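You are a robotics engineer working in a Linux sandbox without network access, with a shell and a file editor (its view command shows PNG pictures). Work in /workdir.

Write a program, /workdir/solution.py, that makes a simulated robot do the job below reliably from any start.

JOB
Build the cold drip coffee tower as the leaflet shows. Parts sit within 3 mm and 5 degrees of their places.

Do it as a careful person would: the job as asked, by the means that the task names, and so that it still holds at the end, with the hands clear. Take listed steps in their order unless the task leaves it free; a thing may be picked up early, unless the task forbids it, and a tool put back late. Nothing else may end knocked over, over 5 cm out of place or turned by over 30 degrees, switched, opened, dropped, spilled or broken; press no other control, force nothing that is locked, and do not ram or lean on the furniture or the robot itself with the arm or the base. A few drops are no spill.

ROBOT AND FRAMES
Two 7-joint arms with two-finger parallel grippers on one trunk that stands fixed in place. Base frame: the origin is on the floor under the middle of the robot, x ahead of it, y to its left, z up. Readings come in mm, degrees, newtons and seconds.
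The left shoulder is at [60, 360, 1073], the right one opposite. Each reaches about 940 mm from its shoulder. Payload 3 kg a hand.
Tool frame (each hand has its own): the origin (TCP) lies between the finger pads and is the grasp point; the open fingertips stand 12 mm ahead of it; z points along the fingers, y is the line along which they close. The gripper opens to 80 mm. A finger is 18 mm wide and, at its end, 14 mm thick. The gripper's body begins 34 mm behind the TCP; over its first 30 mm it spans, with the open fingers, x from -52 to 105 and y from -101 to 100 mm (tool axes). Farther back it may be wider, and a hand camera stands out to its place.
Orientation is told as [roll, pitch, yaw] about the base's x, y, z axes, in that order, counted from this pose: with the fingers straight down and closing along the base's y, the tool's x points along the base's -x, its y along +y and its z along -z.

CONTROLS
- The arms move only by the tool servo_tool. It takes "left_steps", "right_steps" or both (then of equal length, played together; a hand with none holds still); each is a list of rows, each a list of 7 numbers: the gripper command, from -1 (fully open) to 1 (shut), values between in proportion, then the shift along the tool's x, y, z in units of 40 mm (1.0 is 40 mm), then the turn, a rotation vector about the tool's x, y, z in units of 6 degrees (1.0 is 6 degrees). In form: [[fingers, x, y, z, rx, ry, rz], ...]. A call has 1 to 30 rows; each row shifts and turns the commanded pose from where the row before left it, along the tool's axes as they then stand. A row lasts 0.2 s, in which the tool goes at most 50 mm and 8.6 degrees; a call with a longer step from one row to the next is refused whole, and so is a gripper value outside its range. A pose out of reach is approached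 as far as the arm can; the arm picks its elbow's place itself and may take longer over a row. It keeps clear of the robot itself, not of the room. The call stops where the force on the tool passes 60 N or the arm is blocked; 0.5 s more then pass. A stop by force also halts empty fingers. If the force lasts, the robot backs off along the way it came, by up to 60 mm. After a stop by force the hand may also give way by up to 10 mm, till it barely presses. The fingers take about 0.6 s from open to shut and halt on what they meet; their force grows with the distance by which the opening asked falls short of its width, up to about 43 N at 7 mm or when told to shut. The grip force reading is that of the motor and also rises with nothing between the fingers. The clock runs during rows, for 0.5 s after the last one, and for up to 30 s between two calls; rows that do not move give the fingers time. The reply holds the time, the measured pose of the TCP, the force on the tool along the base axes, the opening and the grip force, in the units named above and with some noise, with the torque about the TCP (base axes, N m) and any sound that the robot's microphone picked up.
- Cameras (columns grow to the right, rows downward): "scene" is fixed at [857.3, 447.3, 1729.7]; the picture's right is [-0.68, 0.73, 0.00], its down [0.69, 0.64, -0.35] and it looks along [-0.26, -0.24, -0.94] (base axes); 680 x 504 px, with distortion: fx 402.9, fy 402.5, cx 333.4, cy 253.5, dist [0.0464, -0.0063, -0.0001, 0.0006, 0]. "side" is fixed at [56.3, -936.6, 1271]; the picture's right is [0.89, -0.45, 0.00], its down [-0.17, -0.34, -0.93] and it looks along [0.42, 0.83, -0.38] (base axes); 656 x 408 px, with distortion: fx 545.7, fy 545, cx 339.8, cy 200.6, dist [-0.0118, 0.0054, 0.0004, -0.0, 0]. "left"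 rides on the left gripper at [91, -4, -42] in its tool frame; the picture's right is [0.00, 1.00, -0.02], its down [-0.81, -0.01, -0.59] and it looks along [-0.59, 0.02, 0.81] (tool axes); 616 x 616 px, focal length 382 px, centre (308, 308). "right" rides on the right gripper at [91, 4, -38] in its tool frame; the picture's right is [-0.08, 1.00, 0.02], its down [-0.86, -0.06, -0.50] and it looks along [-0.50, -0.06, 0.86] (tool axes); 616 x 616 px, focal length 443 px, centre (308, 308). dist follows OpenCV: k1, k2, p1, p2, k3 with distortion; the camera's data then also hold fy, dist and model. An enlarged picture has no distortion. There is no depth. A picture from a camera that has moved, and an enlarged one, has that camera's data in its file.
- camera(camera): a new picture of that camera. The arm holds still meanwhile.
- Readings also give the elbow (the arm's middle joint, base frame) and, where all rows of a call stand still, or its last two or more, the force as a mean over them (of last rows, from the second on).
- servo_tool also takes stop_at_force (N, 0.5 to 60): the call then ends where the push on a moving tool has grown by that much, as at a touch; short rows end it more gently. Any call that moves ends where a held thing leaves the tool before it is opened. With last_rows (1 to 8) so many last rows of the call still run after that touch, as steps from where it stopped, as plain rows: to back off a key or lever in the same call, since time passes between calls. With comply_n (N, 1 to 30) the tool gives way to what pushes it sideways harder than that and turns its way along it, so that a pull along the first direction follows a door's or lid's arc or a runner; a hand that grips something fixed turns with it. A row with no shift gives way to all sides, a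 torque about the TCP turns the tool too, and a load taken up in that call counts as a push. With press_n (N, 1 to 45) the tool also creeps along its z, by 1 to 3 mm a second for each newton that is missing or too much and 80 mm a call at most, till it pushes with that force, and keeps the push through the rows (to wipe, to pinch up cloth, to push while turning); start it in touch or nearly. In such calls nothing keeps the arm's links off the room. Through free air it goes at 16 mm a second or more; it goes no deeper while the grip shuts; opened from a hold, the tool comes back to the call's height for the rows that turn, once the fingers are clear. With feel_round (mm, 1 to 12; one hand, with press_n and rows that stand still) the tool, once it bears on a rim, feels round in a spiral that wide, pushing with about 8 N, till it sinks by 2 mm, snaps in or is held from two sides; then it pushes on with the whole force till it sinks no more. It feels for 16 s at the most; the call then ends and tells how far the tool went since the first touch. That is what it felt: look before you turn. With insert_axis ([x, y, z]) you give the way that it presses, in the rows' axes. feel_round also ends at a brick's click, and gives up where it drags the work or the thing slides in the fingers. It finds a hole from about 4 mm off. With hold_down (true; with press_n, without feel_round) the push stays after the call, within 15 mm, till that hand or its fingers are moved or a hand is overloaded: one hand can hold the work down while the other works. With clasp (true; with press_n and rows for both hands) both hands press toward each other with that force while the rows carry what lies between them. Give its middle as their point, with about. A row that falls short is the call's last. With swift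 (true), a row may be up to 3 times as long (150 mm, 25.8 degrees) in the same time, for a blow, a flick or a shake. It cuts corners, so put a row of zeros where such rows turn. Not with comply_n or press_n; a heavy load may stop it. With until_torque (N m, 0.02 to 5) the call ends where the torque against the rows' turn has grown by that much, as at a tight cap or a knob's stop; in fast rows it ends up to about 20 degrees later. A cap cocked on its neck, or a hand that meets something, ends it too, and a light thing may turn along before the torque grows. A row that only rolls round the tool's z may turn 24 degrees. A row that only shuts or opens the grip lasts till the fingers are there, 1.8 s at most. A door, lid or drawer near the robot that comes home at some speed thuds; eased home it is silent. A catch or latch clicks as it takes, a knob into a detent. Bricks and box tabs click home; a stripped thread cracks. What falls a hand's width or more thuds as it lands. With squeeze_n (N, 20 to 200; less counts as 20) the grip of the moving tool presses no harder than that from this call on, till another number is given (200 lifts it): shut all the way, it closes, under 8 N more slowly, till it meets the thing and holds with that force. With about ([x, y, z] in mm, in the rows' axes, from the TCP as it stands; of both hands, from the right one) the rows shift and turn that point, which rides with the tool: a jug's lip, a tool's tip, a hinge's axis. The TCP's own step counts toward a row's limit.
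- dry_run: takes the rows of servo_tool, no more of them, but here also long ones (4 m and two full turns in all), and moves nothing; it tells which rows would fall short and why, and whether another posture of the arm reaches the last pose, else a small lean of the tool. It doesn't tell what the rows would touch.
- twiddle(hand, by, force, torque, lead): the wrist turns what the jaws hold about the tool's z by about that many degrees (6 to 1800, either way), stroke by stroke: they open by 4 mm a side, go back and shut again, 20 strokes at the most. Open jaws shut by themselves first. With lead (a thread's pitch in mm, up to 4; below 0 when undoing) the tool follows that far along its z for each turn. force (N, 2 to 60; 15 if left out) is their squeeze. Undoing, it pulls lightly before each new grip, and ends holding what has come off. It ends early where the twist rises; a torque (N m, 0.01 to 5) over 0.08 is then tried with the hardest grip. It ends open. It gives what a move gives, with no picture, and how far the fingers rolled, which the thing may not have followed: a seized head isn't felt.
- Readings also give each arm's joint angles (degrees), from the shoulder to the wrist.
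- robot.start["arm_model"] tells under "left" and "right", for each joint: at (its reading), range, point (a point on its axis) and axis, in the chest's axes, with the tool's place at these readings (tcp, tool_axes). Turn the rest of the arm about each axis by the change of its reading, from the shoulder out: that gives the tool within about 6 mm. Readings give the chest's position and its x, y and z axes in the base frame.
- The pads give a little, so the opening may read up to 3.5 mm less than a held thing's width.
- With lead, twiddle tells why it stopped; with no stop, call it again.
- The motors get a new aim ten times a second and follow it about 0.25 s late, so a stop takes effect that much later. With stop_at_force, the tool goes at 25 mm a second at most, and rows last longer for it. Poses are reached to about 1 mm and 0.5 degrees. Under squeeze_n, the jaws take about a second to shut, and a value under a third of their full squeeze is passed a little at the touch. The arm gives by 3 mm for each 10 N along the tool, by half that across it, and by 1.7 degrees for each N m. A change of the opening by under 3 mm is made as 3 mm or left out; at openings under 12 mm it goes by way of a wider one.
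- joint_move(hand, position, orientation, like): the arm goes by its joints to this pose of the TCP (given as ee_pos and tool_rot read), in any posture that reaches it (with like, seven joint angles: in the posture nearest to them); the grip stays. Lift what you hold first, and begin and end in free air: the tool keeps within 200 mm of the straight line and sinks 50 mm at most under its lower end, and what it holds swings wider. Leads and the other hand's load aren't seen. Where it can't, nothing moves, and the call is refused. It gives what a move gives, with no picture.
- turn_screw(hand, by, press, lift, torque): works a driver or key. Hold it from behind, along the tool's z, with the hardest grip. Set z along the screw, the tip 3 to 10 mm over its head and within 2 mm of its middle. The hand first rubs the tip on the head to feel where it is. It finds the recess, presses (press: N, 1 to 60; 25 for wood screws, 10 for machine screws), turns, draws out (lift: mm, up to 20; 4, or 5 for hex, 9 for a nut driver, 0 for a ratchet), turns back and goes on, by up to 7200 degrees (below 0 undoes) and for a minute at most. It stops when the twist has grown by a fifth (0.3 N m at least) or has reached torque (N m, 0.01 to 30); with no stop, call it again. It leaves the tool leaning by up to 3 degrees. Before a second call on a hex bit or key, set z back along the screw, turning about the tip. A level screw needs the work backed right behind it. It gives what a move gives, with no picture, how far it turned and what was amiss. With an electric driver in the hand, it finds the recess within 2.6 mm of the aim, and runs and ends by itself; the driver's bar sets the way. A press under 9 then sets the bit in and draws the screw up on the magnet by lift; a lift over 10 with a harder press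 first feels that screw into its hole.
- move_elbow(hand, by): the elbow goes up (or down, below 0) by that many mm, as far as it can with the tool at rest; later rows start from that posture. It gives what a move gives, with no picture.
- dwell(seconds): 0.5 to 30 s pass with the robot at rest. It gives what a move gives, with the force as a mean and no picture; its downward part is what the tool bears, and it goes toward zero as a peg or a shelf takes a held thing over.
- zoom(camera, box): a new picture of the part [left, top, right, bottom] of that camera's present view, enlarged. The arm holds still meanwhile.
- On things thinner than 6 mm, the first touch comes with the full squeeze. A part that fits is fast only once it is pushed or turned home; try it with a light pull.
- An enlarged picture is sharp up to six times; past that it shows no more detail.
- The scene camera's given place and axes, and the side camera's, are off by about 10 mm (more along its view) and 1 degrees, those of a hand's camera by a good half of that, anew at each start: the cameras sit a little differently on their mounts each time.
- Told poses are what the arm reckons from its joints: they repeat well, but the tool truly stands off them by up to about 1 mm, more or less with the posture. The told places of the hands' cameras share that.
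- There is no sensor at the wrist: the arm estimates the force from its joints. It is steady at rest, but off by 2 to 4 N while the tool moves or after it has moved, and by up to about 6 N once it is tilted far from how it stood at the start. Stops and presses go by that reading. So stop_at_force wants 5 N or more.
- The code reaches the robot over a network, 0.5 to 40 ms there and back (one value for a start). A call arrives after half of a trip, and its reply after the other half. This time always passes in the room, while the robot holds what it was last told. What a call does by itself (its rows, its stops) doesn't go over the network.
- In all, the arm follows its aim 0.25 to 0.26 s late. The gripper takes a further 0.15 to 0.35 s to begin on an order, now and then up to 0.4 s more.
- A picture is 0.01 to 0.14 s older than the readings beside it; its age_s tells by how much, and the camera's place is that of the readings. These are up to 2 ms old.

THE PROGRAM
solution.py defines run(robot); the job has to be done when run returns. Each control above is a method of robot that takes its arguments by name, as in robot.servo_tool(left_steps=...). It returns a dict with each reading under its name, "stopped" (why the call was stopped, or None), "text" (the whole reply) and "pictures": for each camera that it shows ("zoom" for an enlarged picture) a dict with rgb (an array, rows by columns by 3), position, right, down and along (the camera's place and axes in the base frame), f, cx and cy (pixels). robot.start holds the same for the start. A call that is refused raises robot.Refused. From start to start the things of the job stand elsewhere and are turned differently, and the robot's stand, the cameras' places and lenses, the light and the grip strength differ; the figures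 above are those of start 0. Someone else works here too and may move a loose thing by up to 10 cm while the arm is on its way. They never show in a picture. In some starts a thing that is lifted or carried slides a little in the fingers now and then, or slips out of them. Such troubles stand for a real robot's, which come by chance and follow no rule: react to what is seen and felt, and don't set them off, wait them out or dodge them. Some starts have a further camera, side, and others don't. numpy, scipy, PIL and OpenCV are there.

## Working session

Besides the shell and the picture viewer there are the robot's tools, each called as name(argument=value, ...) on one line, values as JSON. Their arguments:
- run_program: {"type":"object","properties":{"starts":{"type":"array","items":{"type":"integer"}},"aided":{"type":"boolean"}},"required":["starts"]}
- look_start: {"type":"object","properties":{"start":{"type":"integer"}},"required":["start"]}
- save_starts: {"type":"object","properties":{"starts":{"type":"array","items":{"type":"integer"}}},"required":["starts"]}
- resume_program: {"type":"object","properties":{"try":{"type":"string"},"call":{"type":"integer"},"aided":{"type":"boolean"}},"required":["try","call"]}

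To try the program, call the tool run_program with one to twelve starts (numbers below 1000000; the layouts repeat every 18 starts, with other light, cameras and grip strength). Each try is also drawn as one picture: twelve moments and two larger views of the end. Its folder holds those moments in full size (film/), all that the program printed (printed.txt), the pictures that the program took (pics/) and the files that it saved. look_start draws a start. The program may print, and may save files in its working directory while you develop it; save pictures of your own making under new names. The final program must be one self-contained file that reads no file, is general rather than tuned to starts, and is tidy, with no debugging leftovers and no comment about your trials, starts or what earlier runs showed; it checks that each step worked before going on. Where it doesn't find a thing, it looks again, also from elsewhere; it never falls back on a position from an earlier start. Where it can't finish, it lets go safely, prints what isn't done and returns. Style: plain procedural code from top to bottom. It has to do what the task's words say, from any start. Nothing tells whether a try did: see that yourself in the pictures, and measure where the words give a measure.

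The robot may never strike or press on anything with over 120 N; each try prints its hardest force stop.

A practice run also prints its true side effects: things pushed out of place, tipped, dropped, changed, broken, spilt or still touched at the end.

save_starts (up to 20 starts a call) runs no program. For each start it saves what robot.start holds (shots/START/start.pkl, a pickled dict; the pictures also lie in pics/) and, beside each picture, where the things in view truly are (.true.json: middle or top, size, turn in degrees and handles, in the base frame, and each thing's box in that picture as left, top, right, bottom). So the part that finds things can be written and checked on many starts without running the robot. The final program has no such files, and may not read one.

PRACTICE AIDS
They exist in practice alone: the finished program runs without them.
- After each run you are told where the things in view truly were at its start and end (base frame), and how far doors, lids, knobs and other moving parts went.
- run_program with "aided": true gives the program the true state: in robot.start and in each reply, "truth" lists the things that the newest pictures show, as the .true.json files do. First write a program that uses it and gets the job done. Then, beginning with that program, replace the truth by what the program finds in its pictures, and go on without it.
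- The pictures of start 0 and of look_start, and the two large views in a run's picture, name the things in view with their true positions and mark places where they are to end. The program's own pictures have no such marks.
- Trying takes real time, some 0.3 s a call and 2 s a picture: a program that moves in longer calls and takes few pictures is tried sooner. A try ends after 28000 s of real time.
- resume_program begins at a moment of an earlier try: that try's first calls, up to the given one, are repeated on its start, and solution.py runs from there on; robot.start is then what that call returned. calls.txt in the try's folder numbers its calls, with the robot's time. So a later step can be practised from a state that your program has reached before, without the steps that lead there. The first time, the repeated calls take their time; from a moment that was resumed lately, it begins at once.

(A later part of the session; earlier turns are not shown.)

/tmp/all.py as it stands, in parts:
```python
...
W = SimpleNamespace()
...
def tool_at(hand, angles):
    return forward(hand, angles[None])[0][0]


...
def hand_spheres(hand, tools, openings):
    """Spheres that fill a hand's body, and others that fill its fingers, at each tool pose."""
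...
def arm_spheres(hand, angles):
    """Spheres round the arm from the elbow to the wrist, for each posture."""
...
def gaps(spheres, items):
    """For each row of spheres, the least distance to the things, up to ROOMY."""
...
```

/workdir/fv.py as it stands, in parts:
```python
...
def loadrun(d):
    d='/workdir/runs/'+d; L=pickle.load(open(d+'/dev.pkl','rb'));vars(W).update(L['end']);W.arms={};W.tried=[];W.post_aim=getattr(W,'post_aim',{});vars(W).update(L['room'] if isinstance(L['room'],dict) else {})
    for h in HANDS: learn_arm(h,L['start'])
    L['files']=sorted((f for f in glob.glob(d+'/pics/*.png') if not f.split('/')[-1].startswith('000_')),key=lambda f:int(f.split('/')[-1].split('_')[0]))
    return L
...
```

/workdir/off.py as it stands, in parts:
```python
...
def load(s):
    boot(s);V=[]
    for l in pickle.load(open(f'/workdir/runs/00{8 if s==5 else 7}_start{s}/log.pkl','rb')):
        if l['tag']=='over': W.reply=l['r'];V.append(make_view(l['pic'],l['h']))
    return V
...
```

```bash
cd /workdir && cat src/5_plan.py
```

```text
# ---------------------------------------------------------------------------------------------
# Choosing hands and grasps
# ---------------------------------------------------------------------------------------------

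# In the leaflet's order: the height of each part's seat over the table, the heights over that seat
# at which it enters a close fit, and the parts that it fits into.
STEPS = {
    "upright": SimpleNamespace(height=7.6, gates=[20.4], mates=["base"]),
    "carafe": SimpleNamespace(height=23.6, gates=[5], mates=["base", "upright"]),
    "pale shelf": SimpleNamespace(height=122.3, gates=[116.3, 96.3], mates=["upright"]),
    "grounds glass": SimpleNamespace(height=124.3, gates=[12], mates=["pale shelf"]),
    "shower screen": SimpleNamespace(height=166.3, gates=[20], mates=["grounds glass", "pale shelf"]),
    "dark shelf": SimpleNamespace(height=218.5, gates=[20], mates=["upright"]),
    "water tank": SimpleNamespace(height=220.5, gates=[12], mates=["dark shelf"]),
    "drip valve": SimpleNamespace(height=212.5, gates=[96, 16], mates=["water tank", "dark shelf"]),
    "tank lid": SimpleNamespace(height=301.5, gates=[39, 7], mates=["drip valve", "water tank", "dark shelf"]),
}

UPRIGHTS = ["first upright", "second upright"]
ORDER = UPRIGHTS + list(STEPS)[1:]

# How far the tool is lifted and drawn back just before a grasp, and after letting go.
NEAR, AWAY = (18, 8), (10, 80)

SLANTS, TILTS = range(-45, 46, 15), range(-90, 91, 15)


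def grasp(place, width, tilt, cost=0.0):
    """A grasp with the pads' middle at a place in the part's frame, closing along its y and tilted about it."""
    return SimpleNamespace(pose=place @ DOWN @ turn(y=tilt) @ shift(z=-3), width=width, cost=cost)


def pad_drop(tilt):
    """How far the lowest corner of a tilted pad lies under its middle."""
    return 9 * np.cos(np.radians(tilt)) + 8.75 * abs(np.sin(np.radians(tilt)))


def lying_grasps(holds):
    """Across a slim part as it lies on the table. A hold is its place, width, height over the table and cost."""
    return [grasp(shift(z=z * W.tall) @ turn(y=90) @ shift(z=pad_drop(tilt) + 1.2 - height * W.wide) @ turn(z=yaw),
                  width * W.wide, tilt, cost + (tilt / 50) ** 2)
            for z, width, height, cost in holds for yaw in (0, 180) for tilt in SLANTS]


def upright_grasps():
    """Across an upright, or by its faces."""
    across = lying_grasps(((65, 60, 6, 0.4), (95, 60, 6, 0), (135, 34, 6, 1), (195, 34, 6, 3)))
    return across + [grasp(shift(z=z * W.tall) @ turn(z=90), 12 * W.wide, tilt, cost)
                     for z, cost in ((100, 0), (145, 0.5), (205, 1)) for tilt in TILTS[::2]]


def shelf_grasps(kind):
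    """Across a shelf, from its hole to an end or a side, or by its faces."""
    hole, grasps = SHAPES[kind][0].holes[-1].a * W.wide, []
    for tilt in SLANTS:
        height, cost = pad_drop(tilt) + 1.2, (tilt / 50) ** 2
        grasps += [grasp(shift(x * W.wide, 0, height), 60 * W.wide, tilt, cost + abs(x) / 50) for x in (-68, -35, 0, 35, 68)]
        inner = np.sqrt(hole ** 2 - (8.75 / np.cos(np.radians(tilt))) ** 2)
        grasps += [grasp(turn(z=yaw) @ shift(0, side * (outer + inner) / 2, height), outer - inner, tilt, cost + 2.5)
                   for yaw, outer in ((90, 80 * W.wide), (0, 30 * W.wide)) for side in (-1, 1)]
    faces = ((73, 0, -30), (73, 0, 0), (73, 0, 30), (73, 23, 45), (-73, 23, 135),
             *itertools.product((-33, 33), (21,), (60, 90, 120)))
    return grasps + [grasp(shift(x * W.wide, y * W.wide, 7 * W.tall) @ turn(z=yaw) @ turn(y=90) @ turn(z=roll),
                           14 * W.tall, 0) for x, y, yaw in faces for roll in (-90, 90)]


def round_grasps(kind):
    """Across a round part, from above or from the side."""
    if kind == "shower screen":
        return [grasp(shift(z=20 * W.tall + pad_drop(tilt) - abs(tilt) / 15), 7 * W.wide, tilt, (tilt / 30) ** 2)
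                for tilt in SLANTS]
    if kind == "tank lid":
        return [grasp(shift(z=7.5 * W.tall + pad_drop(tilt)), 62 * W.wide, tilt, (tilt / 70) ** 2) for tilt in TILTS]
    holds = {"carafe": ((76, 48.6), (30, 60)), "grounds glass": ((52, 54), (24, 54)),
             "water tank": ((76, 62), (40, 62)), "drip valve": ((118, 12), (65, 6))}[kind]
    grasps = [grasp(shift(short * np.sign(tilt), 0, z * W.tall), width * W.wide, tilt, 0.5 * rank + short / 6)
              for rank, (z, width) in enumerate(holds) for tilt in TILTS
              for short in ((0, 2.5, 5) if kind == "carafe" and not rank and abs(tilt) > 40 else (0,))]
    return grasps + lying_grasps(((118, 12, 6.2, 1), (70, 6, 7.8, 1.5)) if kind == "drip valve" else ())


def overturned_grasps(kind):
    """Across a round part from below, for one that has fallen over."""
    z, width = {"carafe": (14, 60), "grounds glass": (21, 54), "shower screen": (1.5, 45), "water tank": (21, 62),
                "drip valve": (16, 10), "tank lid": (7.5, 62)}[kind]
    return [grasp(shift(z=z * W.tall), width * W.wide, 180 + tilt, 1) for tilt in TILTS]


def grasps_of(item):
    """The grasps in which the open hand clears the part itself."""
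    grasps = (upright_grasps() if item.kind == "upright" else
              shelf_grasps(item.kind) if item.kind.endswith("shelf") else round_grasps(item.kind))
    if item.solids[0].round and lean(item.pose) > 60:
        grasps += overturned_grasps(item.kind)
    spheres = np.hstack(hand_spheres("left", np.array([option.pose for option in grasps]), open_for(grasps)))
    clear = gaps(spheres, [moved(item, np.eye(4))]) > 1.5
    return [option for option, free in zip(grasps, clear) if free and option.width < 76]


def symmetries(kind, step=15):
    """The turns that leave a part as it is."""
    return np.array([turn(z=yaw) for yaw in range(0, 360, step if SHAPES[kind][0].round else 180)])


def open_for(grasps, spare=8):
    return np.array([min(max(option.width, 8) + spare, 80) for option in grasps])


def raised(poses, height, back=0.0):
    """Tool poses lifted and drawn back along the tool."""
    return shift(z=height) @ poses @ shift(z=-back)


def seat_of(name):
    return W.items["base"].pose @ shift(W.sides.get(name, 0) * SLOT * W.wide, 0, STEPS[W.items[name].kind].height * W.tall)


def over_seat(name):
    return W.items[name].pose[2, 3] - seat_of(name)[2, 3]


def on_tower(name):
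    """Whether a part is somewhere on the way down into its seat."""
    off = inverse(seat_of(name)) @ W.items[name].pose
    return length(off[:2, 3]) < 12 and -5 < off[2, 3] < hover_height(W.items[name].kind) and lean(off) < 20


def kit_without(*names):
    return [item for name, item in W.items.items() if name not in names]


def surroundings(*names):
    return kit_without(*names) + W.fixtures


def obstacles_for(hand, name):
    """What is in a hand's way while it handles a part and the other hand watches."""
    angles = W.post[other(hand)]
    return surroundings(name) + robot_things(other(hand), tool_at(other(hand), angles), angles, 80)


def best_turns(hand, grasps, turns, costs, ends):
    """For each grasp, the cheapest of its symmetric turns."""
    best = costs.reshape(len(grasps), -1).argmin(axis=1)
    return [SimpleNamespace(hand=hand, grasp=option, turn=turns[k], cost=costs[row * len(turns) + k] + option.cost / 2,
                            angles=ends[row * len(turns) + k]) for row, (option, k) in enumerate(zip(grasps, best))]


def pick_options(hand, name, grasps, places):
    """For each grasp, the best way to take a part with it, on the way to the posture in which it is placed."""
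    item = W.items[name]
    turns = symmetries(item.kind)
    tools = np.concatenate([item.pose @ turns @ option.pose for option in grasps])
    stations = ((0, 0), (3, 25), AWAY) if on_tower(name) else ((0, 0), (50, 0), NEAR, (45, 35))
    paths = np.stack([raised(tools, *station) for station in stations], axis=1)
    costs, ends = judge_paths(hand, paths, np.repeat(open_for(grasps), len(turns)), obstacles_for(hand, name))
    onward = np.repeat([move.angles if np.isfinite(move.cost) else EASY_POSTURE for move in places], len(turns), axis=0)
    return best_turns(hand, grasps, turns, costs + (span(ends, onward) / 120) ** 2, ends)


def hover_height(kind):
    return STEPS[kind].gates[0] * W.tall + 6


def crowding(tools, widths):
    """The cost of the fingers' thick backs coming close to the uprights, which have a little play in their slots."""
    back = np.array([(x, min(18.1 - 0.36 * z, 26.3), z, 0) for x in (-10, 10) for z in range(-34, 11)])
    spheres = np.hstack([carried(tools @ [turn(z=yaw) @ shift(y=width / 2) for width in widths], back) for yaw in (0, 180)])
    gap = gaps(spheres, [W.items[name] for name in UPRIGHTS])
    return np.where(gap < -2, np.inf, 2 * np.maximum(0.2 - gap, 0) ** 2)


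def place_options(hand, name, grasps, spot):
    """For each grasp, the best way to put a part into its seat, or down on a spot of the table if one is given."""
    item = W.items[name]
    turns = symmetries(item.kind)
    seat, hover = (seat_of(name), hover_height(item.kind)) if spot is None else (spot, 20)
    tools = np.concatenate([seat @ turns @ option.pose for option in grasps])
    stations = (0, 0), (3, 25), AWAY, (hover / 2, 0), (hover, 0), (hover + 10, 30), (hover + 25, 80)
    paths = np.stack([raised(tools, *station) for station in stations], axis=1)
    openings = np.repeat(open_for(grasps, -2 if name == "carafe" else 3), len(turns))
    costs, ends = judge_paths(hand, paths, openings, obstacles_for(hand, name))
    live, spheres = np.flatnonzero(np.isfinite(costs)), spheres_in([moved(item, seat)])
    for station in (-2, -1) if len(live) else ():
        load = carried(paths[live, station] @ inverse(tools[live]), spheres)
        costs[live] += tightness(gaps(load, surroundings(name)), 4) / 2
    if name == "carafe" and len(live):
        costs[live] += crowding(tools[live], openings[live] + 2)
    return best_turns(hand, grasps, turns, costs, ends)


def cheapest(options, count):
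    return sorted((option for option in options if np.isfinite(option.cost)), key=lambda option: option.cost)[:count]


def pairings(kind, giver, given, grasps):
    """For each grasp, its cheapest turn in which the other hand can take the part from the giver."""
    turns, taker = symmetries(kind, 45), other(giver)
    tools = np.concatenate([inverse(given.pose) @ turns @ option.pose for option in grasps])
    opening, openings = open_for([given])[0], np.repeat(open_for(grasps), len(turns))
    in_the_way = wrist_things(giver) + finger_things(-1, opening) + finger_things(1, opening)
    gap = np.min([gaps(np.hstack(hand_spheres(taker, poses, openings)), in_the_way)
                  for poses in (tools, tools @ shift(z=-40), shift(z=40) @ tools)], axis=0)
    costs = 2 * tightness(gap, 4) + 4 * np.maximum(tools[:, 2, 2], 0) ** 2
    return best_turns(taker, grasps, turns, costs, tools)


def meeting(name, giver, given, taken):
    """Where in the air two hands best meet with these grasps: the giver's and the taker's postures and the cost."""
    item, taker, count = W.items[name], other(giver), 300
    level = item.solids[0].round and lean(item.pose) < 30
    rotations = Rotation.from_quat(W.random.normal(size=(count, 4)) * ((0, 0, 1, 1) if level else 1))
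    places = W.random.uniform((450, -200, W.table + 110), (760, 260, W.table + 400), (3 * count, 3))
    places = places[np.argsort(peril(places) + W.random.uniform(0, 2.5, 3 * count))[:count]]
    poses = np.array([frame(rotation, place) for rotation, place in zip(rotations.as_matrix(), places)])
    poses = poses @ shift(*-ball(moved(item, np.eye(4)))[0])
    offers, takes = poses @ given.pose, poses @ taken.turn @ taken.grasp.pose
    opening = np.full(count, 80.0)
    giving = judge_paths(giver, np.stack([offers @ shift(z=-60), offers], axis=1), opening, surroundings(name))
    taking = judge_paths(taker, np.stack([takes, takes @ shift(z=-60)], axis=1), opening, surroundings(name))
    found, costs = [], giving[0] + taking[0] + 2 * peril(places)
    for k in np.argsort(costs)[:5]:
        cost = costs[k]
        for first, second, angles, across in ((giver, taker, giving[1][k], taking[1][k]),
                                              (taker, giver, taking[1][k], giving[1][k])):
            body = robot_things(first, (offers if first == giver else takes)[k], angles, 80)
            cost += 2 * tightness(gaps(arm_spheres(second, across[None]), body), 15)[0]
        found.append(SimpleNamespace(**{**vars(taken), "cost": cost / 2, "offer": giving[1][k], "angles": taking[1][k]}))
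    return min(found, key=lambda option: option.cost)


def letdowns(move):
    """How often this hand and much the same grasp have been tried in vain in the present step."""
    return sum(tried.hand == move.hand and length((tried.grasp.pose - move.grasp.pose) @ (0, 0, -30, 1)) < 12
               for tried in W.tried)


def plan(name, spot=None):
    """The cheapest way to get a part to its seat or a spot, as a pick, any handovers and the placing, and its cost."""
    item = W.items[name]
    grasps = grasps_of(item)
    picks, places, ways = {}, {}, []
    for hand in HANDS:
        own = [W.held[hand]] if hand in W.held else []
        places[hand] = place_options(hand, name, own + grasps, spot)
        picks[hand] = ([SimpleNamespace(hand=hand, grasp=option, cost=0.0) for option in own] if W.held else
                       pick_options(hand, name, grasps, places[hand]))
        ways += zip(picks[hand], places[hand])

    def total(way):
        return sum(move.cost + 0.4 * letdowns(move) for move in way) + 1.5 * (len(way) - 2) if way else np.inf

    best = min(ways, key=total)
    if on_tower(name) and not W.held:
        return ((best[0], best[0]) if np.isfinite(total(best)) else ()), 0.0
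    for handovers in (1, 2):
        if total(best) < 3 + 3 * handovers:
            break
        ways = []
        for hand in HANDS:
            ends = cheapest(places[other(hand) if handovers == 1 else hand], 14 if handovers == 1 else 4)
            backward = [pairings(item.kind, hand, end.grasp, grasps) for end in ends if handovers == 2]
            for pick in cheapest(picks[hand], 12 // handovers if ends else 0):
                if handovers == 1:
                    passes = pairings(item.kind, hand, pick.grasp, [end.grasp for end in ends])
                    ways += [(pick, taken, end) for taken, end in zip(passes, ends)]
                    continue
                passes = pairings(item.kind, hand, pick.grasp, grasps)
                ways += [(pick, taken, SimpleNamespace(hand=hand, grasp=end.grasp, turn=inverse(back.turn), cost=back.cost), end)
                         for end, backs in zip(ends, backward) for taken, back in zip(passes, backs)]
        for way in sorted(ways, key=total)[:6]:
            if total(way) + handovers < total(best):
                met = [meeting(name, before.hand, before.grasp, taken) for before, taken in zip(way, way[1:-1])]
                for move, taken in zip(met, way[1:]):
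                    move.cost += taken.cost
                best = min(best, (way[0], *met, way[-1]), key=total)
    return (best if np.isfinite(total(best)) else ()), total(best)


def cost_in_turn(name, pose):
    """What it will cost to install a part from a pose, once the parts before it are in place."""
    items, held = W.items, W.held
    W.items = {**items, **{key: moved(items[key], seat_of(key)) for key in ORDER[:ORDER.index(name)]}}
    W.items[name], W.held = moved(items[name], pose), {}
    cost = plan(name)[1]
    W.items, W.held = items, held
    return cost


def free_spots(name):
    """Poses in which a part could rest on the table, the roomiest first."""
    item = resting(W.items[name].kind, RESTS[W.items[name].kind][0])
    poses = np.array([shift(*cell) @ turn(z=W.random.uniform(0, 360)) @ item.pose
                      for cell in W.random.choice(FLOOR_PLAN[W.inward > 30], 500)])
    spheres = carried(poses, spheres_in([moved(item, np.eye(4))]))
    room = np.minimum(gaps(spheres, surroundings(name)), (on_floor_plan(W.inward, spheres) - spheres[..., 3]).min(axis=1))
    spots = []
    for k in np.argsort(-room):
        if room[k] > 12 and all(length(poses[k, :3, 3] - spot[:3, 3]) > 40 for spot in spots):
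            spots.append(poses[k])
    return spots[:14]


def plan_relay(name, cost):
    """A spot on the table by way of which a part is installed for less than this cost, and the way there."""
    best = None, ()
    for onward, spot in sorted(((cost_in_turn(name, spot), spot) for spot in free_spots(name)), key=lambda pair: pair[0]):
        if onward + 4 < cost:
            way, there = plan(name, spot)
            if there + onward + 3 < cost:
                cost, best = there + onward + 3, (spot, way)
    return best


def order_uprights():
    """Name the uprights, and give them their slots, in the order that is easiest."""
    lying, choices = [W.items[name] for name in UPRIGHTS], []
    for pair, side in itertools.product((lying, lying[::-1]), (-1, 1)):
        W.items.update(zip(UPRIGHTS, pair))
        W.sides = dict(zip(UPRIGHTS, (side, -side)))
        choices.append((sum(min(cost_in_turn(name, W.items[name].pose), 30) for name in UPRIGHTS), pair, W.sides))
    _, pair, W.sides = min(choices, key=lambda choice: choice[0])
    W.items.update(zip(UPRIGHTS, pair))
```

```bash
cd /workdir && cat src/4_arms.py; cat src/dev.py
```

```text
# ---------------------------------------------------------------------------------------------
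# The arms: reach, room and routes
# ---------------------------------------------------------------------------------------------

DOWN = frame(np.diag([-1.0, 1.0, -1.0]), 0.0)
EASY_POSTURE = np.array([10.0, 10.0, 0.0, 110.0, 0.0, 60.0, -45.0])
EASY_RANGE = np.array([110.0, 100.0, 90.0, 110.0, 160.0, 130.0, 260.0])
ROOMY = 40.0

CLUTTER_HEIGHT = 290.0
FLOOR_CELL = 10.0
FLOOR_PLAN = np.stack(np.mgrid[-100:1200:FLOOR_CELL, -900:1000:FLOOR_CELL], axis=-1)


def other(hand):
    return HANDS[1 - HANDS.index(hand)]


def tool_now(hand):
    rotation = Rotation.from_euler("xyz", W.reply[hand + "_tool_rot"], degrees=True).as_matrix()
    return frame(rotation, W.reply[hand + "_ee_pos"]) @ DOWN @ sag(hand, angles_now(hand)[None])[0]


def angles_now(hand):
    return np.array(W.reply[hand + "_joint angles"], float)


def forward(hand, angles):
    """Tool poses, joint places and joint axes for rows of joint angles."""
    arm, count = W.arms[hand], len(angles)
    poses, points, axes = np.tile(arm.chest, (count, 1, 1)), np.empty((count, 7, 3)), np.empty((count, 7, 3))
    for joint, (point, axis) in enumerate(zip(arm.points, arm.axes)):
        points[:, joint], axes[:, joint] = poses[:, :3, :3] @ point + poses[:, :3, 3], poses[:, :3, :3] @ axis
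        turned = Rotation.from_rotvec(np.outer(angles[:, joint] - arm.at[joint], axis), degrees=True)
        poses[:, :3, :3] = poses[:, :3, :3] @ turned.as_matrix()
        poses[:, :3, 3] = points[:, joint] - poses[:, :3, :3] @ point
    return poses @ arm.tool, points, axes


def tool_at(hand, angles):
    return forward(hand, angles[None])[0][0]


def is_at(hand, angles):
    return abs(angles - angles_now(hand)).max() < 12 and length((tool_at(hand, angles) - tool_now(hand))[:, 3]) < 5


def strain(hand, angles):
    """How awkward postures are: far from the easy one, or near a joint's limit."""
    spare = np.minimum(angles - W.arms[hand].low, W.arms[hand].high - angles)
    return (((angles - EASY_POSTURE) / EASY_RANGE) ** 2 + np.maximum(1 - spare / 15, 0) ** 2).sum(axis=-1)


def span(first, second):
    """How far postures are apart."""
    return length((first - second) * (1, 1, 1, 1, 0.6, 0.6, 0.4))


def pose_keys(poses, strains):
    return np.c_[(poses[:, :3, 3] - 200 * poses[:, :3, 2]) / 250, poses[:, :3, 2], 0.6 * poses[:, :3, 0], 0.3 * strains]


def learn_arm(hand, start):
    """Read an arm's model and draw a stock of postures from which to solve for poses."""
    model = start["arm_model"][hand]
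    low, high = np.array(model["range"], float).T + [[8], [-8]]
    low[3] = 36.0
    arm = W.arms[hand] = SimpleNamespace(
        at=model["at"], low=low, high=high, points=np.array(model["point"]), axes=unit(np.array(model["axis"])),
        tool=frame(Rotation.from_matrix(np.transpose(model["tool_axes"])).as_matrix(), model["tcp"]),
        chest=frame(np.transpose(start["chest axes"]), start["chest position"]))
    stock = W.random.uniform(np.maximum(low, EASY_POSTURE - EASY_RANGE), np.minimum(high, EASY_POSTURE + EASY_RANGE),
                             (120000, 7))
    poses = forward(hand, stock)[0]
    ahead = poses[:, 0, 3] > 300
    arm.stock, arm.index = stock[ahead], cKDTree(pose_keys(poses[ahead], strain(hand, stock[ahead])))


def solve(hand, tools, angles, ease=0.0):
    """Joint angles for tool poses, found from the given ones, and their strain (inf if out of reach)."""
    arm = W.arms[hand]
    for step in range(14 if ease else 7):
        poses, points, axes = forward(hand, angles)
        error = np.c_[(tools[:, :3, 3] - poses[:, :3, 3]) / 250,
                      np.cross(poses[:, :3, :3], tools[:, :3, :3], axis=1).sum(axis=2) / 2]
        slopes = np.concatenate([np.cross(axes, poses[:, None, :3, 3] - points) / 250, axes], axis=2)
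        inward = np.clip(angles, arm.low + 15, arm.high - 15) - angles
        drift = np.radians(ease * (step < 9) * (inward + (EASY_POSTURE - angles) * (70 / EASY_RANGE) ** 2))
        needed = error[..., None] - slopes.swapaxes(1, 2) @ drift[..., None]
        change = (slopes @ np.linalg.solve(slopes.swapaxes(1, 2) @ slopes + 0.002 * np.eye(6), needed))[..., 0] + drift
        change /= np.maximum(1, abs(change).max(axis=1, keepdims=True) / 0.5)
        angles = np.clip(angles + np.degrees(change), arm.low, arm.high)
    return angles, np.where(length(error) < 0.003, strain(hand, angles), np.inf)


def postures(hand, tools, count):
    """For each tool pose, so many solutions in a row, with their strain."""
    nearest = W.arms[hand].index.query(pose_keys(tools, np.zeros(len(tools))), count)[1]
    return solve(hand, np.repeat(tools, count, axis=0), W.arms[hand].stock[nearest.ravel()], ease=0.6)


def finger_things(side, opening):
    base = turn(z=90 - 90 * side) @ shift(y=opening / 2)
    return [thing([box(8.75, 7, -6, 12)], base @ shift(y=7)),
            thing([box(9.5, 4.5, -23, 0)], base @ shift(y=10, z=-5) @ turn(x=32)),
            thing([box(10.5, 7.5, -39, -24)], base @ shift(y=18.5))]


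def wrist_things(hand):
    """A hand without its fingers, in its tool frame. The camera comes last."""
    return [thing([box(20, 100, -62, -34), box(31, 102, -142, -54), box(13.5, 18, -86, -43, x=-38.5),
                   drum(46, -290, -95)], np.eye(4)),
            thing([box(32, 8, -8, 8)], shift(58, 0, -84) @ turn(y=-18)),
            thing([box(20, 17, -42, 0, x=2)], shift(*W.told_mount[hand][:3, 3]))]


def spheres_in(items):
    """Spheres that fill things, as rows of x, y, z and radius."""
    rows = []
    for item, solid in ((item, solid) for item in items for solid in item.solids):
        half = np.array([solid.a, solid.b, (solid.high - solid.low) / 2])
        free, spacing = half - half.min(), max(half.min(), 8.0)
        grid = np.array(list(itertools.product(*(np.linspace(-f, f, int(2 * f / spacing + 1.9)) for f in free))))
        if solid.round:
            grid[:, :2] *= np.minimum(1, free[0] / (length(grid[:, :2]) + 1e-9))[:, None]
        centres = apply(item.pose, grid + (solid.x, 0, solid.low + half[2]))
        rows.append(np.c_[centres, np.full(len(grid), half.min())])
    return np.vstack(rows)


def carried(poses, spheres):
    """Spheres taken along to each of a stack of poses."""
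    return np.dstack([apply(poses, spheres[:, :3]), np.tile(spheres[:, 3], (len(poses), 1))])


def hand_spheres(hand, tools, openings):
    """Spheres that fill a hand's body, and others that fill its fingers, at each tool pose."""
    fingers = []
    for side in (-1, 1):
        fingers.append(carried(tools, spheres_in(finger_things(side, 0.0))))
        fingers[-1][..., :3] += (side * np.reshape(openings, (-1, 1)) / 2 * tools[:, :3, 1])[:, None]
    return carried(tools, spheres_in(wrist_things(hand))), np.hstack(fingers)


def arm_spheres(hand, angles):
    """Spheres round the arm from the elbow to the wrist, for each posture."""
    _, points, axes = forward(hand, angles)
    elbow, wrist, across = points[:, 3], points[:, 4], axes[:, 5] * -SIDES[hand]
    back = axes[:, 4] * np.sign(((elbow - wrist) * axes[:, 4]).sum(axis=1, keepdims=True))
    spheres = [(points[:, 2], 70), (elbow, 100), *((wrist + far * back, 60) for far in (0, 75, 150, 225, 300))]
    spheres += [(wrist + far * back + out * across, size) for far, out, size in ((0, 75, 58), (75, 85, 40), (150, 70, 40))]
    return np.stack([np.c_[centres, np.full(len(centres), size)] for centres, size in spheres], axis=1)


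def robot_things(hand, tool, angles, opening):
    """An arm and its hand as things. The camera comes last."""
    links = [thing([drum(0.9 * size, -0.9 * size, 0.9 * size)], shift(*centre))
             for *centre, size in arm_spheres(hand, angles[None])[0]]
    own = finger_things(-1, opening) + finger_things(1, opening) + wrist_things(hand)
    return links + [moved(item, tool @ item.pose) for item in own]


def robot_now(hand):
    return robot_things(hand, tool_now(hand), angles_now(hand), W.reply[hand + "_gripper_width"])


def gaps(spheres, items):
    """For each row of spheres, the least distance to the things, up to ROOMY."""
    flat = spheres.reshape(-1, 4)
    least, low, high = np.full(len(flat), ROOMY), flat.min(axis=0), flat.max(axis=0)
    for item in items:
        middle, radius = ball(item)
        if length(middle - np.clip(middle, low[:3], high[:3])) < radius + high[3] + ROOMY:
            near = np.flatnonzero(length(flat[:, :3] - middle) < radius + flat[:, 3] + least)
            local = (flat[near, :3] - item.pose[:3, 3]) @ item.pose[:3, :3]
            for solid in item.solids if len(near) else ():
                least[near] = np.minimum(least[near], solid_distance(solid, local) - flat[near, 3])
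    return least.reshape(len(spheres), -1).min(axis=1)


def heights(spheres):
    """For each row of spheres, the least height over the table."""
    return (spheres[..., 2] - spheres[..., 3]).min(axis=1) - W.table


def tightness(gap, least):
    """The cost of a gap: endless below the least that will do, and fading as it widens."""
    return np.where(gap < least, np.inf, 14 / (np.clip(gap, least, ROOMY) - least + 3) - 14 / (ROOMY - least + 3))


def on_floor_plan(chart, points):
    """What a chart of the room says under points."""
    cells = (points[..., :2] - FLOOR_PLAN[0, 0]) / FLOOR_CELL
    return ndimage.map_coordinates(chart, np.moveaxis(cells, -1, 0), order=1, mode="nearest")


def trespass(spheres):
    """The cost of reaching low into room where other things may stand, or are seen to stand."""
    cost, overhead = 0.0, spheres[..., 2] - W.table - CLUTTER_HEIGHT
    for chart, softness in ((W.to_doubt, 60), (W.to_clutter, 10)):
        spare = np.maximum(on_floor_plan(chart, spheres), overhead) - spheres[..., 3]
        cost = cost + np.maximum(20 - spare.min(axis=1), 0) / softness
    return cost


def peril(middles):
    """The cost of holding a part where it would fall far, or miss the table, if it slipped."""
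    return np.maximum(70 - on_floor_plan(W.inward, middles), 0) / 45 + (middles[..., 2] - W.table) / 250


def judge_paths(hand, paths, openings, obstacles):
    """The cost of each short path of tool poses (inf if blocked or out of reach) and the joint angles at its end."""
    costs, ends = np.zeros(len(paths)), np.zeros((len(paths), 7))
    shoulder = apply(W.arms[hand].chest, W.arms[hand].points[:1])
    costs[(length(paths[..., :3, 3] - 207 * paths[..., :3, 2] - shoulder) > 806).any(axis=1)] = np.inf
    for tools in paths.swapaxes(0, 1):
        live = np.flatnonzero(np.isfinite(costs))
        if not len(live):
            return costs, ends
        body, fingers = hand_spheres(hand, tools[live], openings[live])
        gap = np.minimum(gaps(np.hstack([body, fingers]), obstacles), heights(body) - 3)
        costs[live] = np.maximum(costs[live], tightness(np.where(heights(fingers) > 0, gap, 0), 0.5) + trespass(body))
    angles, worst = postures(hand, paths[live, 0], 3)
    for tools in paths[live].swapaxes(0, 1):
        before = angles
        angles, strains = solve(hand, np.repeat(tools, 3, axis=0), angles)
        links = arm_spheres(hand, angles)
        cramp = tightness(np.minimum(gaps(links, obstacles), heights(links)), 10) + trespass(links)
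        worst = np.maximum(worst, strains + cramp + (abs(angles - before).max(axis=1) / 30) ** 2)
    best = 3 * np.arange(len(live)) + worst.reshape(-1, 3).argmin(axis=1)
    costs[live], ends[live] = costs[live] + worst[best], angles[best]
    return costs, ends


def judge_postures(hand, angles, obstacles):
    """For each posture, the least gap round the arm and what it holds, and any other cost of passing through it."""
    tools = forward(hand, angles)[0]
    spheres, cost = [*hand_spheres(hand, tools, W.reply[hand + "_gripper_width"]), arm_spheres(hand, angles)], 0.0
    if hand in W.held:
        item, poses = W.items[W.held[hand].name], tools @ inverse(W.held[hand].pose)
        spheres.append(carried(poses, spheres_in([moved(item, np.eye(4))])))
        tipping = (lean(poses) / (12 if item.kind == "grounds glass" else 45)) ** 2 * item.solids[0].round
        cost = np.minimum(tipping, 8) + peril(spheres[-1][..., :3].mean(axis=1))
    spheres = np.hstack(spheres)
    return np.minimum(gaps(spheres, obstacles), heights(spheres)), cost + trespass(spheres)


def find_route(hand, goal, obstacles):
    """Postures through which the arm gets to the goal posture in straight, free moves. Empty if none is found."""
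    ends = np.array([angles_now(hand), goal])
    shares = W.random.uniform(-0.15, 1.15, (200, 1)).clip(0, 1)
    between = ends[0] + shares * (ends[1] - ends[0])
    tools, (start, end) = forward(hand, between)[0], forward(hand, ends)[0]
    tools[:, :3, 3] = start[:3, 3] + shares * (end[:3, 3] - start[:3, 3])
    tools[:, :3, 3] += W.random.normal((-50, 0, 80), (75, 80, 80), (200, 3)) * W.random.uniform(0.2, 1.6, (200, 1))
    if hand in W.held and W.items[W.held[hand].name].solids[0].round:
        upright = Rotation.from_rotvec(np.cross((tools @ inverse(W.held[hand].pose))[:, :3, 2], UP))
        tools[:, :3, :3] = upright.as_matrix() @ tools[:, :3, :3]
    nodes = np.vstack([ends, solve(hand, tools, between)[0]])
    shortfalls = 6 - judge_postures(hand, ends, obstacles)[0]

    def risk_of(angles):
        """A gap may be narrow only close to an end at which it is so already."""
        gap, cost = judge_postures(hand, angles, obstacles)
        allowance = np.maximum(shortfalls - length(angles[:, None] - ends) * (0.5 + shortfalls.clip(0) / 30), 0)
        return cost + 3 * tightness(gap + allowance.max(axis=1), 3)

    risks = risk_of(nodes)
    given = min(risks[:2].max(), 12.0)
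    risks = np.r_[0, 0, np.maximum(risks[2:] - given / 2, 0)]
    spans = span(nodes[:, None], nodes)
    costs, checked = 0.4 + spans / 100 + np.maximum.outer(risks, risks), np.zeros(spans.shape, bool)
    for _ in range(250):
        previous = dijkstra(costs, indices=1, return_predecessors=True)[1]
        if previous[0] < 0:
            break
        route = [0]
        while route[-1] != 1:
            route.append(previous[route[-1]])
        legs = [leg for leg in zip(route, route[1:]) if not checked[leg]]
        if not legs:
            return [stop for a, b in zip(route, route[1:])
                    for stop in np.linspace(nodes[a], nodes[b], int(spans[a, b] / 60) + 2)[1:]]
        for a, b in legs:
            leg = np.linspace(nodes[a], nodes[b], int(spans[a, b] / 2.5) + 3)
            risk = risk_of(leg)
            peak = max(risk.max() - max(min(risk[k], 12.0) * (node < 2) for k, node in ((0, a), (-1, b))), 0)
            costs[a, b] = costs[b, a] = 0.4 + spans[a, b] / 100 * (1 + risk.mean()) + 2 * peak
            checked[a, b] = checked[b, a] = True
            # Legs that pass close to the worst of this one are likely to be bad as well.
            to_worst = span(nodes, np.average(leg, axis=0, weights=np.clip(risk, 0.1, 20) ** 4))
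            costs += ~checked * min(peak / 4, 1) * np.exp((spans - np.add.outer(to_worst, to_worst)) / 4)
        costs[~checked] *= 1.02
    return []




# ---- dev wrapper
import pickle as _pk, time as _tm, sys as _sys, traceback as _tb, copy as _cp
np.set_printoptions(suppress=True, precision=1, linewidth=200, legacy='1.25')
_L = dict(fits=[], pics=0, states=[], path=[])
def _wrap(name):
    def deco(f):
        g = globals()[name]; globals()[name] = lambda *a, **k: f(g, *a, **k)
    return deco
def _strip(v): return SimpleNamespace(**{k: x for k, x in vars(v).items() if k not in ('rgb', 'features', 'free')})
@_wrap('look')
def _(g, *a, **k):
    v = g(*a, **k); v.n = _L['pics']; _L['pics'] += 1; _L.setdefault('views', []).append(_strip(v)); _L['views'][-1].reply = {k: x for k, x in W.reply.items() if k not in ('pictures', 'text', 'arm_model')}; return v
@_wrap('fit')
def _(g, views, items, others, spread, pivot=None):
    r = g(views, items, others, spread, pivot)
    if W.post and _sys._getframe(2).f_code.co_name not in ('locate', '<listcomp>', '<genexpr>') or _sys._getframe(3).f_code.co_name == 'sight_joint':
        _L['fits'].append(([_strip(v) for v in views], items, list(others), spread, pivot, r.items))
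        print('   fit#%d' % (len(_L['fits']) - 1), items[0].kind, [v.camera[0] + str(v.n) for v in views], 'sh %.2f n %d' % (r.share, r.count), r.change[:6])
    return r
@_wrap('command')
def _(g, c, **k):
    try: return g(c, **k)
    finally: _logc(c)
def _logc(c):
    _L['path'].append((c, W.reply['clock'], [angles_now(h) for h in HANDS], [W.reply[h + '_gripper_width'] for h in HANDS], [W.reply[h + '_ft_force'] for h in HANDS], [W.reply[h + '_torque'] for h in HANDS]))
    x = ' '.join(l for l in W.reply['text'].split('\n') if not l.startswith(('left_', 'right_', 'chest', 'clock', 'hardest', 'stops so')) and 'joints allow' not in l)
    if x and 'changed by as much as was asked' not in x or 'sound' in x: print('   !', c, W.reply['clock'], x[:250])
    _L['path'][-1] += (x,)
@_wrap('glide')
def _(g, hand, target, step=12.0, force=None):
    a = tool_now(hand); f = np.array(W.reply[hand + '_ft_force']); r = g(hand, target, step, force); b = tool_now(hand)
    if _sys._getframe(2).f_code.co_name != 'settle': print('   glide', hand[0], W.reply['clock'], _sys._getframe(2).f_code.co_name, (target - a)[:3, 3], 'left', (target - b)[:3, 3], '%.1f' % length(turn_between(b, target)), 'dF', W.reply[hand + '_ft_force'] - f, 'w', W.reply[hand + '_gripper_width'], 'HIT' * r)
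    return r
@_wrap('swing')
def _(g, hand, q, *a):
    r = g(hand, q, *a)
    if W.post: print('   swing', hand[0], W.reply['clock'], tool_now(hand)[:3, 3].round(), q.round(), 'dq %.0f' % abs(q - angles_now(hand)).max(), 'w', W.reply[hand + '_gripper_width'], 'STOPPED' * r, 'REFUSED %d' % a if a else '')
    return r
@_wrap('grip')
def _(g, name, move):
    r = g(name, move); print('   grip', name, '%.1f' % move.grasp.width, W.reply[move.hand + '_gripper_width'], W.reply[move.hand + '_gripper_force'], r); return r
def _desc(m):
    p = m.grasp.pose; return '%s[%d,%d,%d t%d %s w%d]%.1f' % (m.hand[0], *p[:3, 3], 180.4 - lean(p), '^' if p[2, 0] > .01 else 'v' if p[2, 0] < -.01 else '-', m.grasp.width, m.cost)
def _state(): return _cp.deepcopy({k: v for k, v in vars(W).items() if k not in ('robot', 'arms', 'reply', 'lens', 'inward', 'to_doubt', 'to_clutter')} | {'reply': {k: v for k, v in W.reply.items() if k != 'pictures'}})
for _n in ('pick', 'hand_over', 'place', 'lay_down'):
    @_wrap(_n)
    def _(g, name, move, *a, _n=_n):
        _L['states'].append((_n, name, move, _state()))
        print(_n.upper(), name, _desc(move), 't', W.reply['clock'], 'state', len(_L['states']) - 1, 'call', W.robot.n); return g(name, move, *a)
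def _true(name):
    it = W.items[name]; c = ball(it)[0]
    T = [t for t in _L.get('truth', []) if it.kind in t['name']]
    return min(T, key=lambda t: length(t['centre'] - c)) if T else None
def note(tag, name, move):
    seat = seat_of(name) @ move.turn; it = W.items[name]; t = _true(name); b = _true('base')
    print(' ', tag, name, 'off', (ball(it)[0] - ball(moved(it, seat))[0]) @ W.items['base'].pose[:3, :3], 'ang %.1f' % misfit(name, seat)[1],
          '' if not (t and b) else ('TRUE err', ball(it)[0] - t['centre'], 'tilt', t['tilt'], 'foot %.1f' % ((t['foot_top_z'][0] - b['foot_top_z'][0]) / _L['tall'])))
class _Robot:
    def __init__(s, r): s.r = r; s.start = r.start; s.Refused = r.Refused; s.n = 0
    def __getattr__(s, k):
        def f(**a):
            o = getattr(s.r, k)(**a); s.n += 1
            if k in ('camera', 'zoom') and o.get('truth'):
                T = o['truth']['things'] if isinstance(o['truth'], dict) else o['truth']
                _L.setdefault('truths', {})[_L['pics']] = T
                _L['truth'] = T + [t for t in _L.get('truth', []) if t['name'] not in [u['name'] for u in T]]
                for t in T:
                    if 'upright' in t['name']: _L['tall'] = max(t['size']) / 231
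            return o
        return f
@_wrap('survey')
def _(g):
    g(); print('SURVEY table %.1f wide %.3f tall %.3f' % (W.table, W.wide, W.tall), {k[:8]: ball(v)[0][:2].round().tolist() for k, v in W.items.items()})
@_wrap('run')
def _(g, robot):
    import io, contextlib
    out = io.StringIO()
    with contextlib.redirect_stdout(out):
        try: g(_Robot(robot))
        except Exception: print('CRASH', _tb.format_exc())
    open('dev.txt', 'w').write(out.getvalue()); _L['end'] = _state(); _L['room'] = {k: getattr(W, k, None) for k in ('inward', 'to_doubt', 'to_clutter', 'lens')}
    _L['start'] = {k: v for k, v in robot.start.items() if k != 'pictures'}
    _pk.dump(_L, open('dev.pkl', 'wb'))
    print([l[:110] for l in out.getvalue().split('\n') if l and not l.startswith((' ', 'PICK', 'HAND_', 'PLACE', 'SURVEY', 'before', 'after'))][-5:])
PATIENCE = 8
@_wrap('sight_joint')
def _(g, name, hand):
    a = (inverse(seat_of(name)) @ W.items[name].pose)[:3, 3]; g(name, hand); b = inverse(seat_of(name)) @ W.items[name].pose
    print('   joint', a, '->', b[:3, 3], 'lean %.1f' % lean(b))

@_wrap('feel_down')
def _(g, hand):
    a = tool_now(hand); g(hand); print('   FEEL', (tool_now(hand) - a)[:3, 3], W.reply['clock'])
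@_wrap('likeliest')
def _(g, views, name, guesses):
    _L.setdefault('searches', []).append(([_strip(v) for v in views], name, guesses, _state(), _L.get('truth')))
    r = g(views, name, guesses); t = _true(name)
    print('   LIKELIEST#%d' % (len(_L['searches']) - 1), name, [v.camera[0] + str(v.n) for v in views], 'sh %.2f n %d' % (r.share, r.count), ball(r.items[0])[0], 'lean %.0f' % lean(r.items[0].pose), t and (t['centre'], t['tilt'])); return r
@_wrap('locate')
def _(g, views, kind, others, side):
    r = g(views, kind, others, side)
    if not W.post: print('   locate', kind, '%.2f %d' % (r.share, r.count))
    return r
```

```bash
cd /workdir && rm -rf /tmp/src_e && cp -r src /tmp/src_e && cat tools.py | head -40 && cat sm.py && cat fv.py && cat t8.py && grep -v "fit#" runs/024_start27/dev.txt | tail -20
```

```text
import json,glob,pickle,numpy as np
def truth(s):
    T={}
    out=[]
    for f in sorted(glob.glob(f'/workdir/shots/{s}/pics/*.true.json')):
        for t in json.load(open(f))['things']:
            k=(t['name'],tuple(t.get('centre',t.get('top',[]))))
            if k not in T:
                T[k]=t; out.append(t)
    return out
import cv2
from scipy.spatial.transform import Rotation as Rot
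from mont import mont
def loadpic(f):
    c=json.load(open(f[:-4]+'.json')); c={k:(np.array(v) if isinstance(v,list) else v) for k,v in c.items()}
    c['rgb']=cv2.imread(f)[...,::-1].copy(); return c
def proj(c,P):
    q=(np.array(P,float)-c['position'])@np.array([c['right'],c['down'],c['along']]).T
    return q[...,:2]/q[...,2:]*c['f']+[c['cx'],c['cy']]
def ortho(c,o,u,v,ur,vr,res=3,grid=10,gain=1.5):
    a=np.arange(ur[0],ur[1],1/res);b=np.arange(vr[1],vr[0],-1/res)
    P=np.array(o)+a[None,:,None]*np.array(u)+b[:,None,None]*np.array(v)
    m=(proj(c,P)-0.5).astype(np.float32)
    im=np.clip(cv2.remap(c['rgb'][...,::-1],m[...,0],m[...,1],cv2.INTER_CUBIC)*gain,0,255).astype(np.uint8)
    ov=im.copy()
    if grid:
        for x in range(int(np.ceil(ur[0]/grid))*grid,int(ur[1]),grid):
            X=int(round((x-ur[0])*res));cv2.line(ov,(X,0),(X,im.shape[0]),(0,255,255) if x else (0,0,255),1)
        for y in range(int(np.ceil(vr[0]/grid))*grid,int(vr[1]),grid):
            Y=int(round((vr[1]-y)*res));cv2.line(ov,(0,Y),(im.shape[1],Y),(0,255,255) if y else (0,0,255),1)
        im=cv2.addWeighted(im,.78,ov,.22,0)
        for x in range(int(np.ceil(ur[0]/grid/2))*grid*2,int(ur[1]),grid*2): cv2.putText(im,str(x),(int((x-ur[0])*res)-8,12),0,.38,(0,255,0))
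        for y in range(int(np.ceil(vr[0]/grid/2))*grid*2,int(vr[1]),grid*2): cv2.putText(im,str(y),(0,int((vr[1]-y)*res)+4),0,.38,(0,255,0))
    return im
"python3 sm.py 014 [starts] : compact summary of dev.txt"
import sys,glob,re
run=sys.argv[1]
ds=sorted(glob.glob(f'runs/{run}_start*'),key=lambda d:int(d.split('start')[1]))
for d in ds:
    s=d.split('start')[1]
    if sys.argv[2:] and s not in sys.argv[2:]: continue
    try: L=open(d+'/dev.txt').read().split('\n')
    except FileNotFoundError: print(d,'no dev.txt'); continue
    out=[];hits=0;cur=None
    for l in L:
        if l.startswith('SURVEY'): out.append(l[7:l.index('{')])
        elif l.startswith(('PICK','HAND_OVER','PLACE','LAY')):
            m=re.match(r'(\S+) (.*?) ([lr])\[.*\](\S+) t',l)
            nm=''.join(w[:3] for w in m[2].split())
            if nm!=cur: out.append('| '+nm); cur=nm
            out.append({'PICK':'','HAND_OVER':'>','PLACE':'=','LAY_DOWN':'_'}[m[1]]+m[3]+m[4]); hits=0
        elif 'enter [' in l and l.endswith('HIT'): hits+=1
        elif 'after release' in l:
            f=re.search(r"'foot (\S+)'",l)
            if hits: out.append('x%d'%hits)
        elif l.startswith('   !') and l.split()[3]!='hardest': out.append('<'+l[5:110]+'>')
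        elif 'REFUSED' in l: out.append('REF')
        elif l and not l.startswith(' '): out.append('\n    **'+l[:120])
    print(s,' '.join(out))
"python3 fv.py run_dir fit# ... -> v/f.png"
from off import *
def loadrun(d):
    d='/workdir/runs/'+d; L=pickle.load(open(d+'/dev.pkl','rb'));vars(W).update(L['end']);W.arms={};W.tried=[];W.post_aim=getattr(W,'post_aim',{});vars(W).update(L['room'] if isinstance(L['room'],dict) else {})
    for h in HANDS: learn_arm(h,L['start'])
    L['files']=sorted((f for f in glob.glob(d+'/pics/*.png') if not f.split('/')[-1].startswith('000_')),key=lambda f:int(f.split('/')[-1].split('_')[0]))
    return L
def withrgb(L,v):
    v.rgb=cv2.imread(L['files'][v.n])[...,::-1].copy();return v
if __name__=='__main__':
    ims=[]
    for a in sys.argv[1:]:
        if 'start' in a: L=loadrun(a);continue
        V,items,others,spread,pivot,res=L['fits'][int(a)]
        ims+=[cv2.resize(draw(withrgb(L,v),res,others,crop=False),(600,600),interpolation=cv2.INTER_AREA) for v in V]
    n=2 if len(ims)<=4 else 3
    ims+=[ims[0]*0]*(-len(ims)%n)
    im=np.vstack([np.hstack(ims[k:k+n]) for k in range(0,len(ims),n)])
    cv2.imwrite('/workdir/v/f.png',im if n==2 else cv2.resize(im,None,fx=.8,fy=.8,interpolation=cv2.INTER_AREA))
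from t3 import *
for s in map(int,sys.argv[1:]):
    layout(s);order_uprights()
    c=cost_in_turn('carafe',W.items['carafe'].pose)
    if c>AWKWARD:
        spot,way=plan_relay('carafe',c); print(s,'relay',round(c,1),[desc(m) for m in way])
        if way: W.items['carafe']=moved(W.items['carafe'],spot)
    for name in UPRIGHTS: W.items[name]=moved(W.items[name],seat_of(name));W.built.append(name)
    way,c=plan('carafe');print(s,'%.3f'%W.wide,round(c,1),[desc(m) for m in way])
    G=grasps_of(W.items['carafe'])
    for h in HANDS: print('    ',[desc(m) for m in cheapest(place_options(h,'carafe',G,None),5)])
   locate pale shelf 0.86 1053
   locate dark shelf 0.91 1672
   locate valve holder 0.71 765
   locate tank lid 0.89 568
   locate grounds glass 0.79 503
   locate water tank 0.75 816
   locate carafe 0.63 517
   locate shower screen 0.80 325
   ! joint_move 82.5 the left wrist leant on something, up to 49 N
   swing l 82.5 [ 397.  359. 1121.] [ -9. -48.  -8. 159.  36.  63. -63.] dq 1 w 54.0  
   ! joint_move 83.3 the left wrist leant on something, up to 47 N
   swing l 83.3 [ 397.  359. 1121.] [ -9. -48.  -8. 159.  36.  63. -63.] dq 1 w 54.0  
   ! joint_move 84.0 the left wrist leant on something, up to 45 N
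   swing l 84.0 [ 397.  359. 1121.] [ -9. -48.  -8. 159.  36.  63. -63.] dq 1 w 54.0  
   ! joint_move 84.8 the left wrist leant on something, up to 45 N
   swing l 84.8 [ 397.  359. 1121.] [ -9. -48.  -8. 159.  36.  63. -63.] dq 1 w 54.0  
   ! joint_move 85.6 the left wrist leant on something, up to 45 N
   swing l 85.6 [ 397.  359. 1121.] [ -9. -48.  -8. 159.  36.  63. -63.] dq 1 w 54.0  
Setback: there is no free route
Not done: first upright, second upright, carafe, pale shelf, grounds glass, shower screen, dark shelf, water tank, drip valve, tank lid
```

```bash
cd /workdir && python3 - <<'E'
import json,glob
for s in range(36):
    T={}
    for f in glob.glob(f'shots/{s}/**/*.true.json',recursive=True):
        d=json.load(open(f)); 
        for t in (d['things'] if isinstance(d,dict) else d): T[t['name']]=t
    if s==27:
        for n,t in T.items():
            if 'door' in n or 'lever' in n: print(t)
    print(s,[(n[:12],[round(x) for x in t.get('centre',t.get('top',[0]))],t.get('yaw',t.get('turn'))) for n,t in T.items() if 'door' in n or 'lever' in n], round(max(t['centre'][1] for n,t in T.items() if any(k in n for k in ('upright','shelf','carafe','glass','screen','tank','valve','base')))))
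E
```

```text
0 [('door lever', [327, 640, 982], None)] 432
1 [('door lever', [389, 615, 941], None)] 421
2 [('door lever', [374, 618, 1058], None)] 437
3 [('door lever', [403, 582, 1100], None)] 342
4 [] 502
5 [('door lever', [349, 619, 1097], None)] 370
6 [] 664
7 [] 430
8 [] 472
9 [('door lever', [392, 556, 952], None)] 343
10 [('door lever', [465, 591, 945], None)] 344
11 [('door lever', [341, 661, 987], None)] 494
12 [('door lever', [481, 555, 967], None)] 375
13 [('door lever', [391, 703, 1101], None)] 415
14 [('door lever', [359, 627, 981], None)] 417
15 [] 590
16 [('door lever', [373, 737, 1080], None)] 485
17 [('door lever', [362, 582, 1094], None)] 390
18 [('door lever', [327, 640, 982], None)] 432
19 [('door lever', [389, 615, 941], None)] 421
20 [('door lever', [374, 618, 1058], None)] 437
21 [('door lever', [403, 582, 1100], None)] 342
22 [] 502
23 [('door lever', [349, 619, 1097], None)] 370
24 [] 664
25 [] 431
26 [] 472
{'name': 'door lever', 'centre': [392.0, 556.0, 952.0], 'handles': [[364.0, 484.0, 953.0]], 'moves': 'turns', 'axis': [0.0, -1.0, 0.0], 'pivot': [429.0, 538.0, 951.0], 'now': -0.0, 'shut_open': [0.0, 40.0]}
27 [('door lever', [392, 556, 952], None)] 343
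28 [('door lever', [465, 591, 945], None)] 344
29 [('door lever', [341, 661, 987], None)] 494
30 [('door lever', [481, 555, 967], None), ('door', [210, 572, 947], None)] 375
31 [] 415
32 [('door lever', [359, 627, 981], None)] 417
33 [] 590
34 [] 485
35 [('door lever', [362, 582, 1094], None)] 390
```

```bash
cd /workdir && export OMP_NUM_THREADS=1 && ls runs/024_start27 runs/024_start27/film && python3 - <<'E'
from fv import *
L=loadrun('024_start27')
q=np.array([-9,-48,-8,159,36,63,-63.])
T=tool_at('left',q);print(T, W.table)
b,f=hand_spheres('left',T[None],54.)
a=arm_spheres('left',q[None])
print(a[0])
print(b[0][np.argsort(-b[0][:,1]-b[0][:,3])[:3]])
print([gaps(np.hstack([a,b]),[x]) for x in W.fixtures])
import json,glob
for s in range(18):
    for f in glob.glob(f'shots/{s}/pics/*.true.json')+glob.glob(f'shots/{s+18}/pics/*.true.json'):
        r=[t for t in json.load(open(f))['things'] if 'lever' in t['name']]
        if r: print(s,r[0]['handles'],r[0]['pivot'],r[0]['axis']);break
E
```

```text
runs/024_start27:
calls.txt
dev.pkl
dev.txt
film
film.png
pics
printed.txt
solution.py

runs/024_start27/film:
00_0s.png
01_5s.png
02_12s.png
03_17s.png
04_22s.png
05_28s.png
06_28s.png
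07_34s.png
08_40s.png
09_46s.png
10_82s.png
11_86s.png
[[  -0.74    0.59    0.31  397.31]
 [   0.37    0.75   -0.55  363.68]
 [  -0.56   -0.29   -0.78 1121.45]
 [   0.      0.      0.      1.  ]] 738.5667629115718
[[-172.08  323.42 1284.6    70.  ]
 [-119.94  343.37 1345.34  100.  ]
 [ 257.38  433.32 1283.17   60.  ]
 [ 188.98  418.7  1310.24   60.  ]
 [ 120.58  404.08 1337.31   60.  ]
 [  52.18  389.47 1364.38   60.  ]
 [ -16.22  374.85 1391.45   60.  ]
 [ 286.8   382.95 1330.32   58.  ]
 [ 222.32  361.61 1363.67   40.  ]
 [ 148.04  357.07 1381.31   40.  ]]
[[ 322.33  497.48 1311.22   46.  ]
 [ 332.88  478.65 1284.52   46.  ]
 [ 405.4   477.71 1186.97   31.  ]]
[array([40.]), array([40.]), array([40.]), array([40.]), array([40.]), array([21.5]), array([40.])]
0 [[300.0, 564.0, 983.0]] [366.0, 622.0, 981.0] [0.04, -1.0, 0.0]
1 [[362.0, 542.0, 942.0]] [425.0, 597.0, 941.0] [0.02, -1.0, 0.0]
2 [[347.0, 535.0, 1059.0]] [416.0, 599.0, 1057.0] [0.06, -1.0, 0.0]
3 [[366.0, 500.0, 1102.0]] [444.0, 559.0, 1099.0] [-0.05, -1.0, 0.0]
5 [[318.0, 534.0, 1099.0]] [392.0, 599.0, 1097.0] [0.03, -1.0, 0.0]
9 [[364.0, 484.0, 953.0]] [429.0, 538.0, 951.0] [0.0, -1.0, 0.0]
10 [[430.0, 522.0, 947.0]] [500.0, 569.0, 945.0] [-0.1, -0.99, 0.0]
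11 [[320.0, 583.0, 988.0]] [381.0, 646.0, 986.0] [0.11, -0.99, 0.0]
12 [[447.0, 483.0, 969.0]] [516.0, 534.0, 967.0] [-0.06, -1.0, 0.0]
13 [[350.0, 623.0, 1103.0]] [430.0, 678.0, 1101.0] [-0.09, -1.0, 0.0]
14 [[334.0, 551.0, 982.0]] [398.0, 610.0, 980.0] [0.06, -1.0, 0.0]
16 [[340.0, 655.0, 1081.0]] [415.0, 716.0, 1079.0] [-0.01, -1.0, 0.0]
17 [[330.0, 499.0, 1096.0]] [404.0, 561.0, 1093.0] [0.01, -1.0, 0.0]
```

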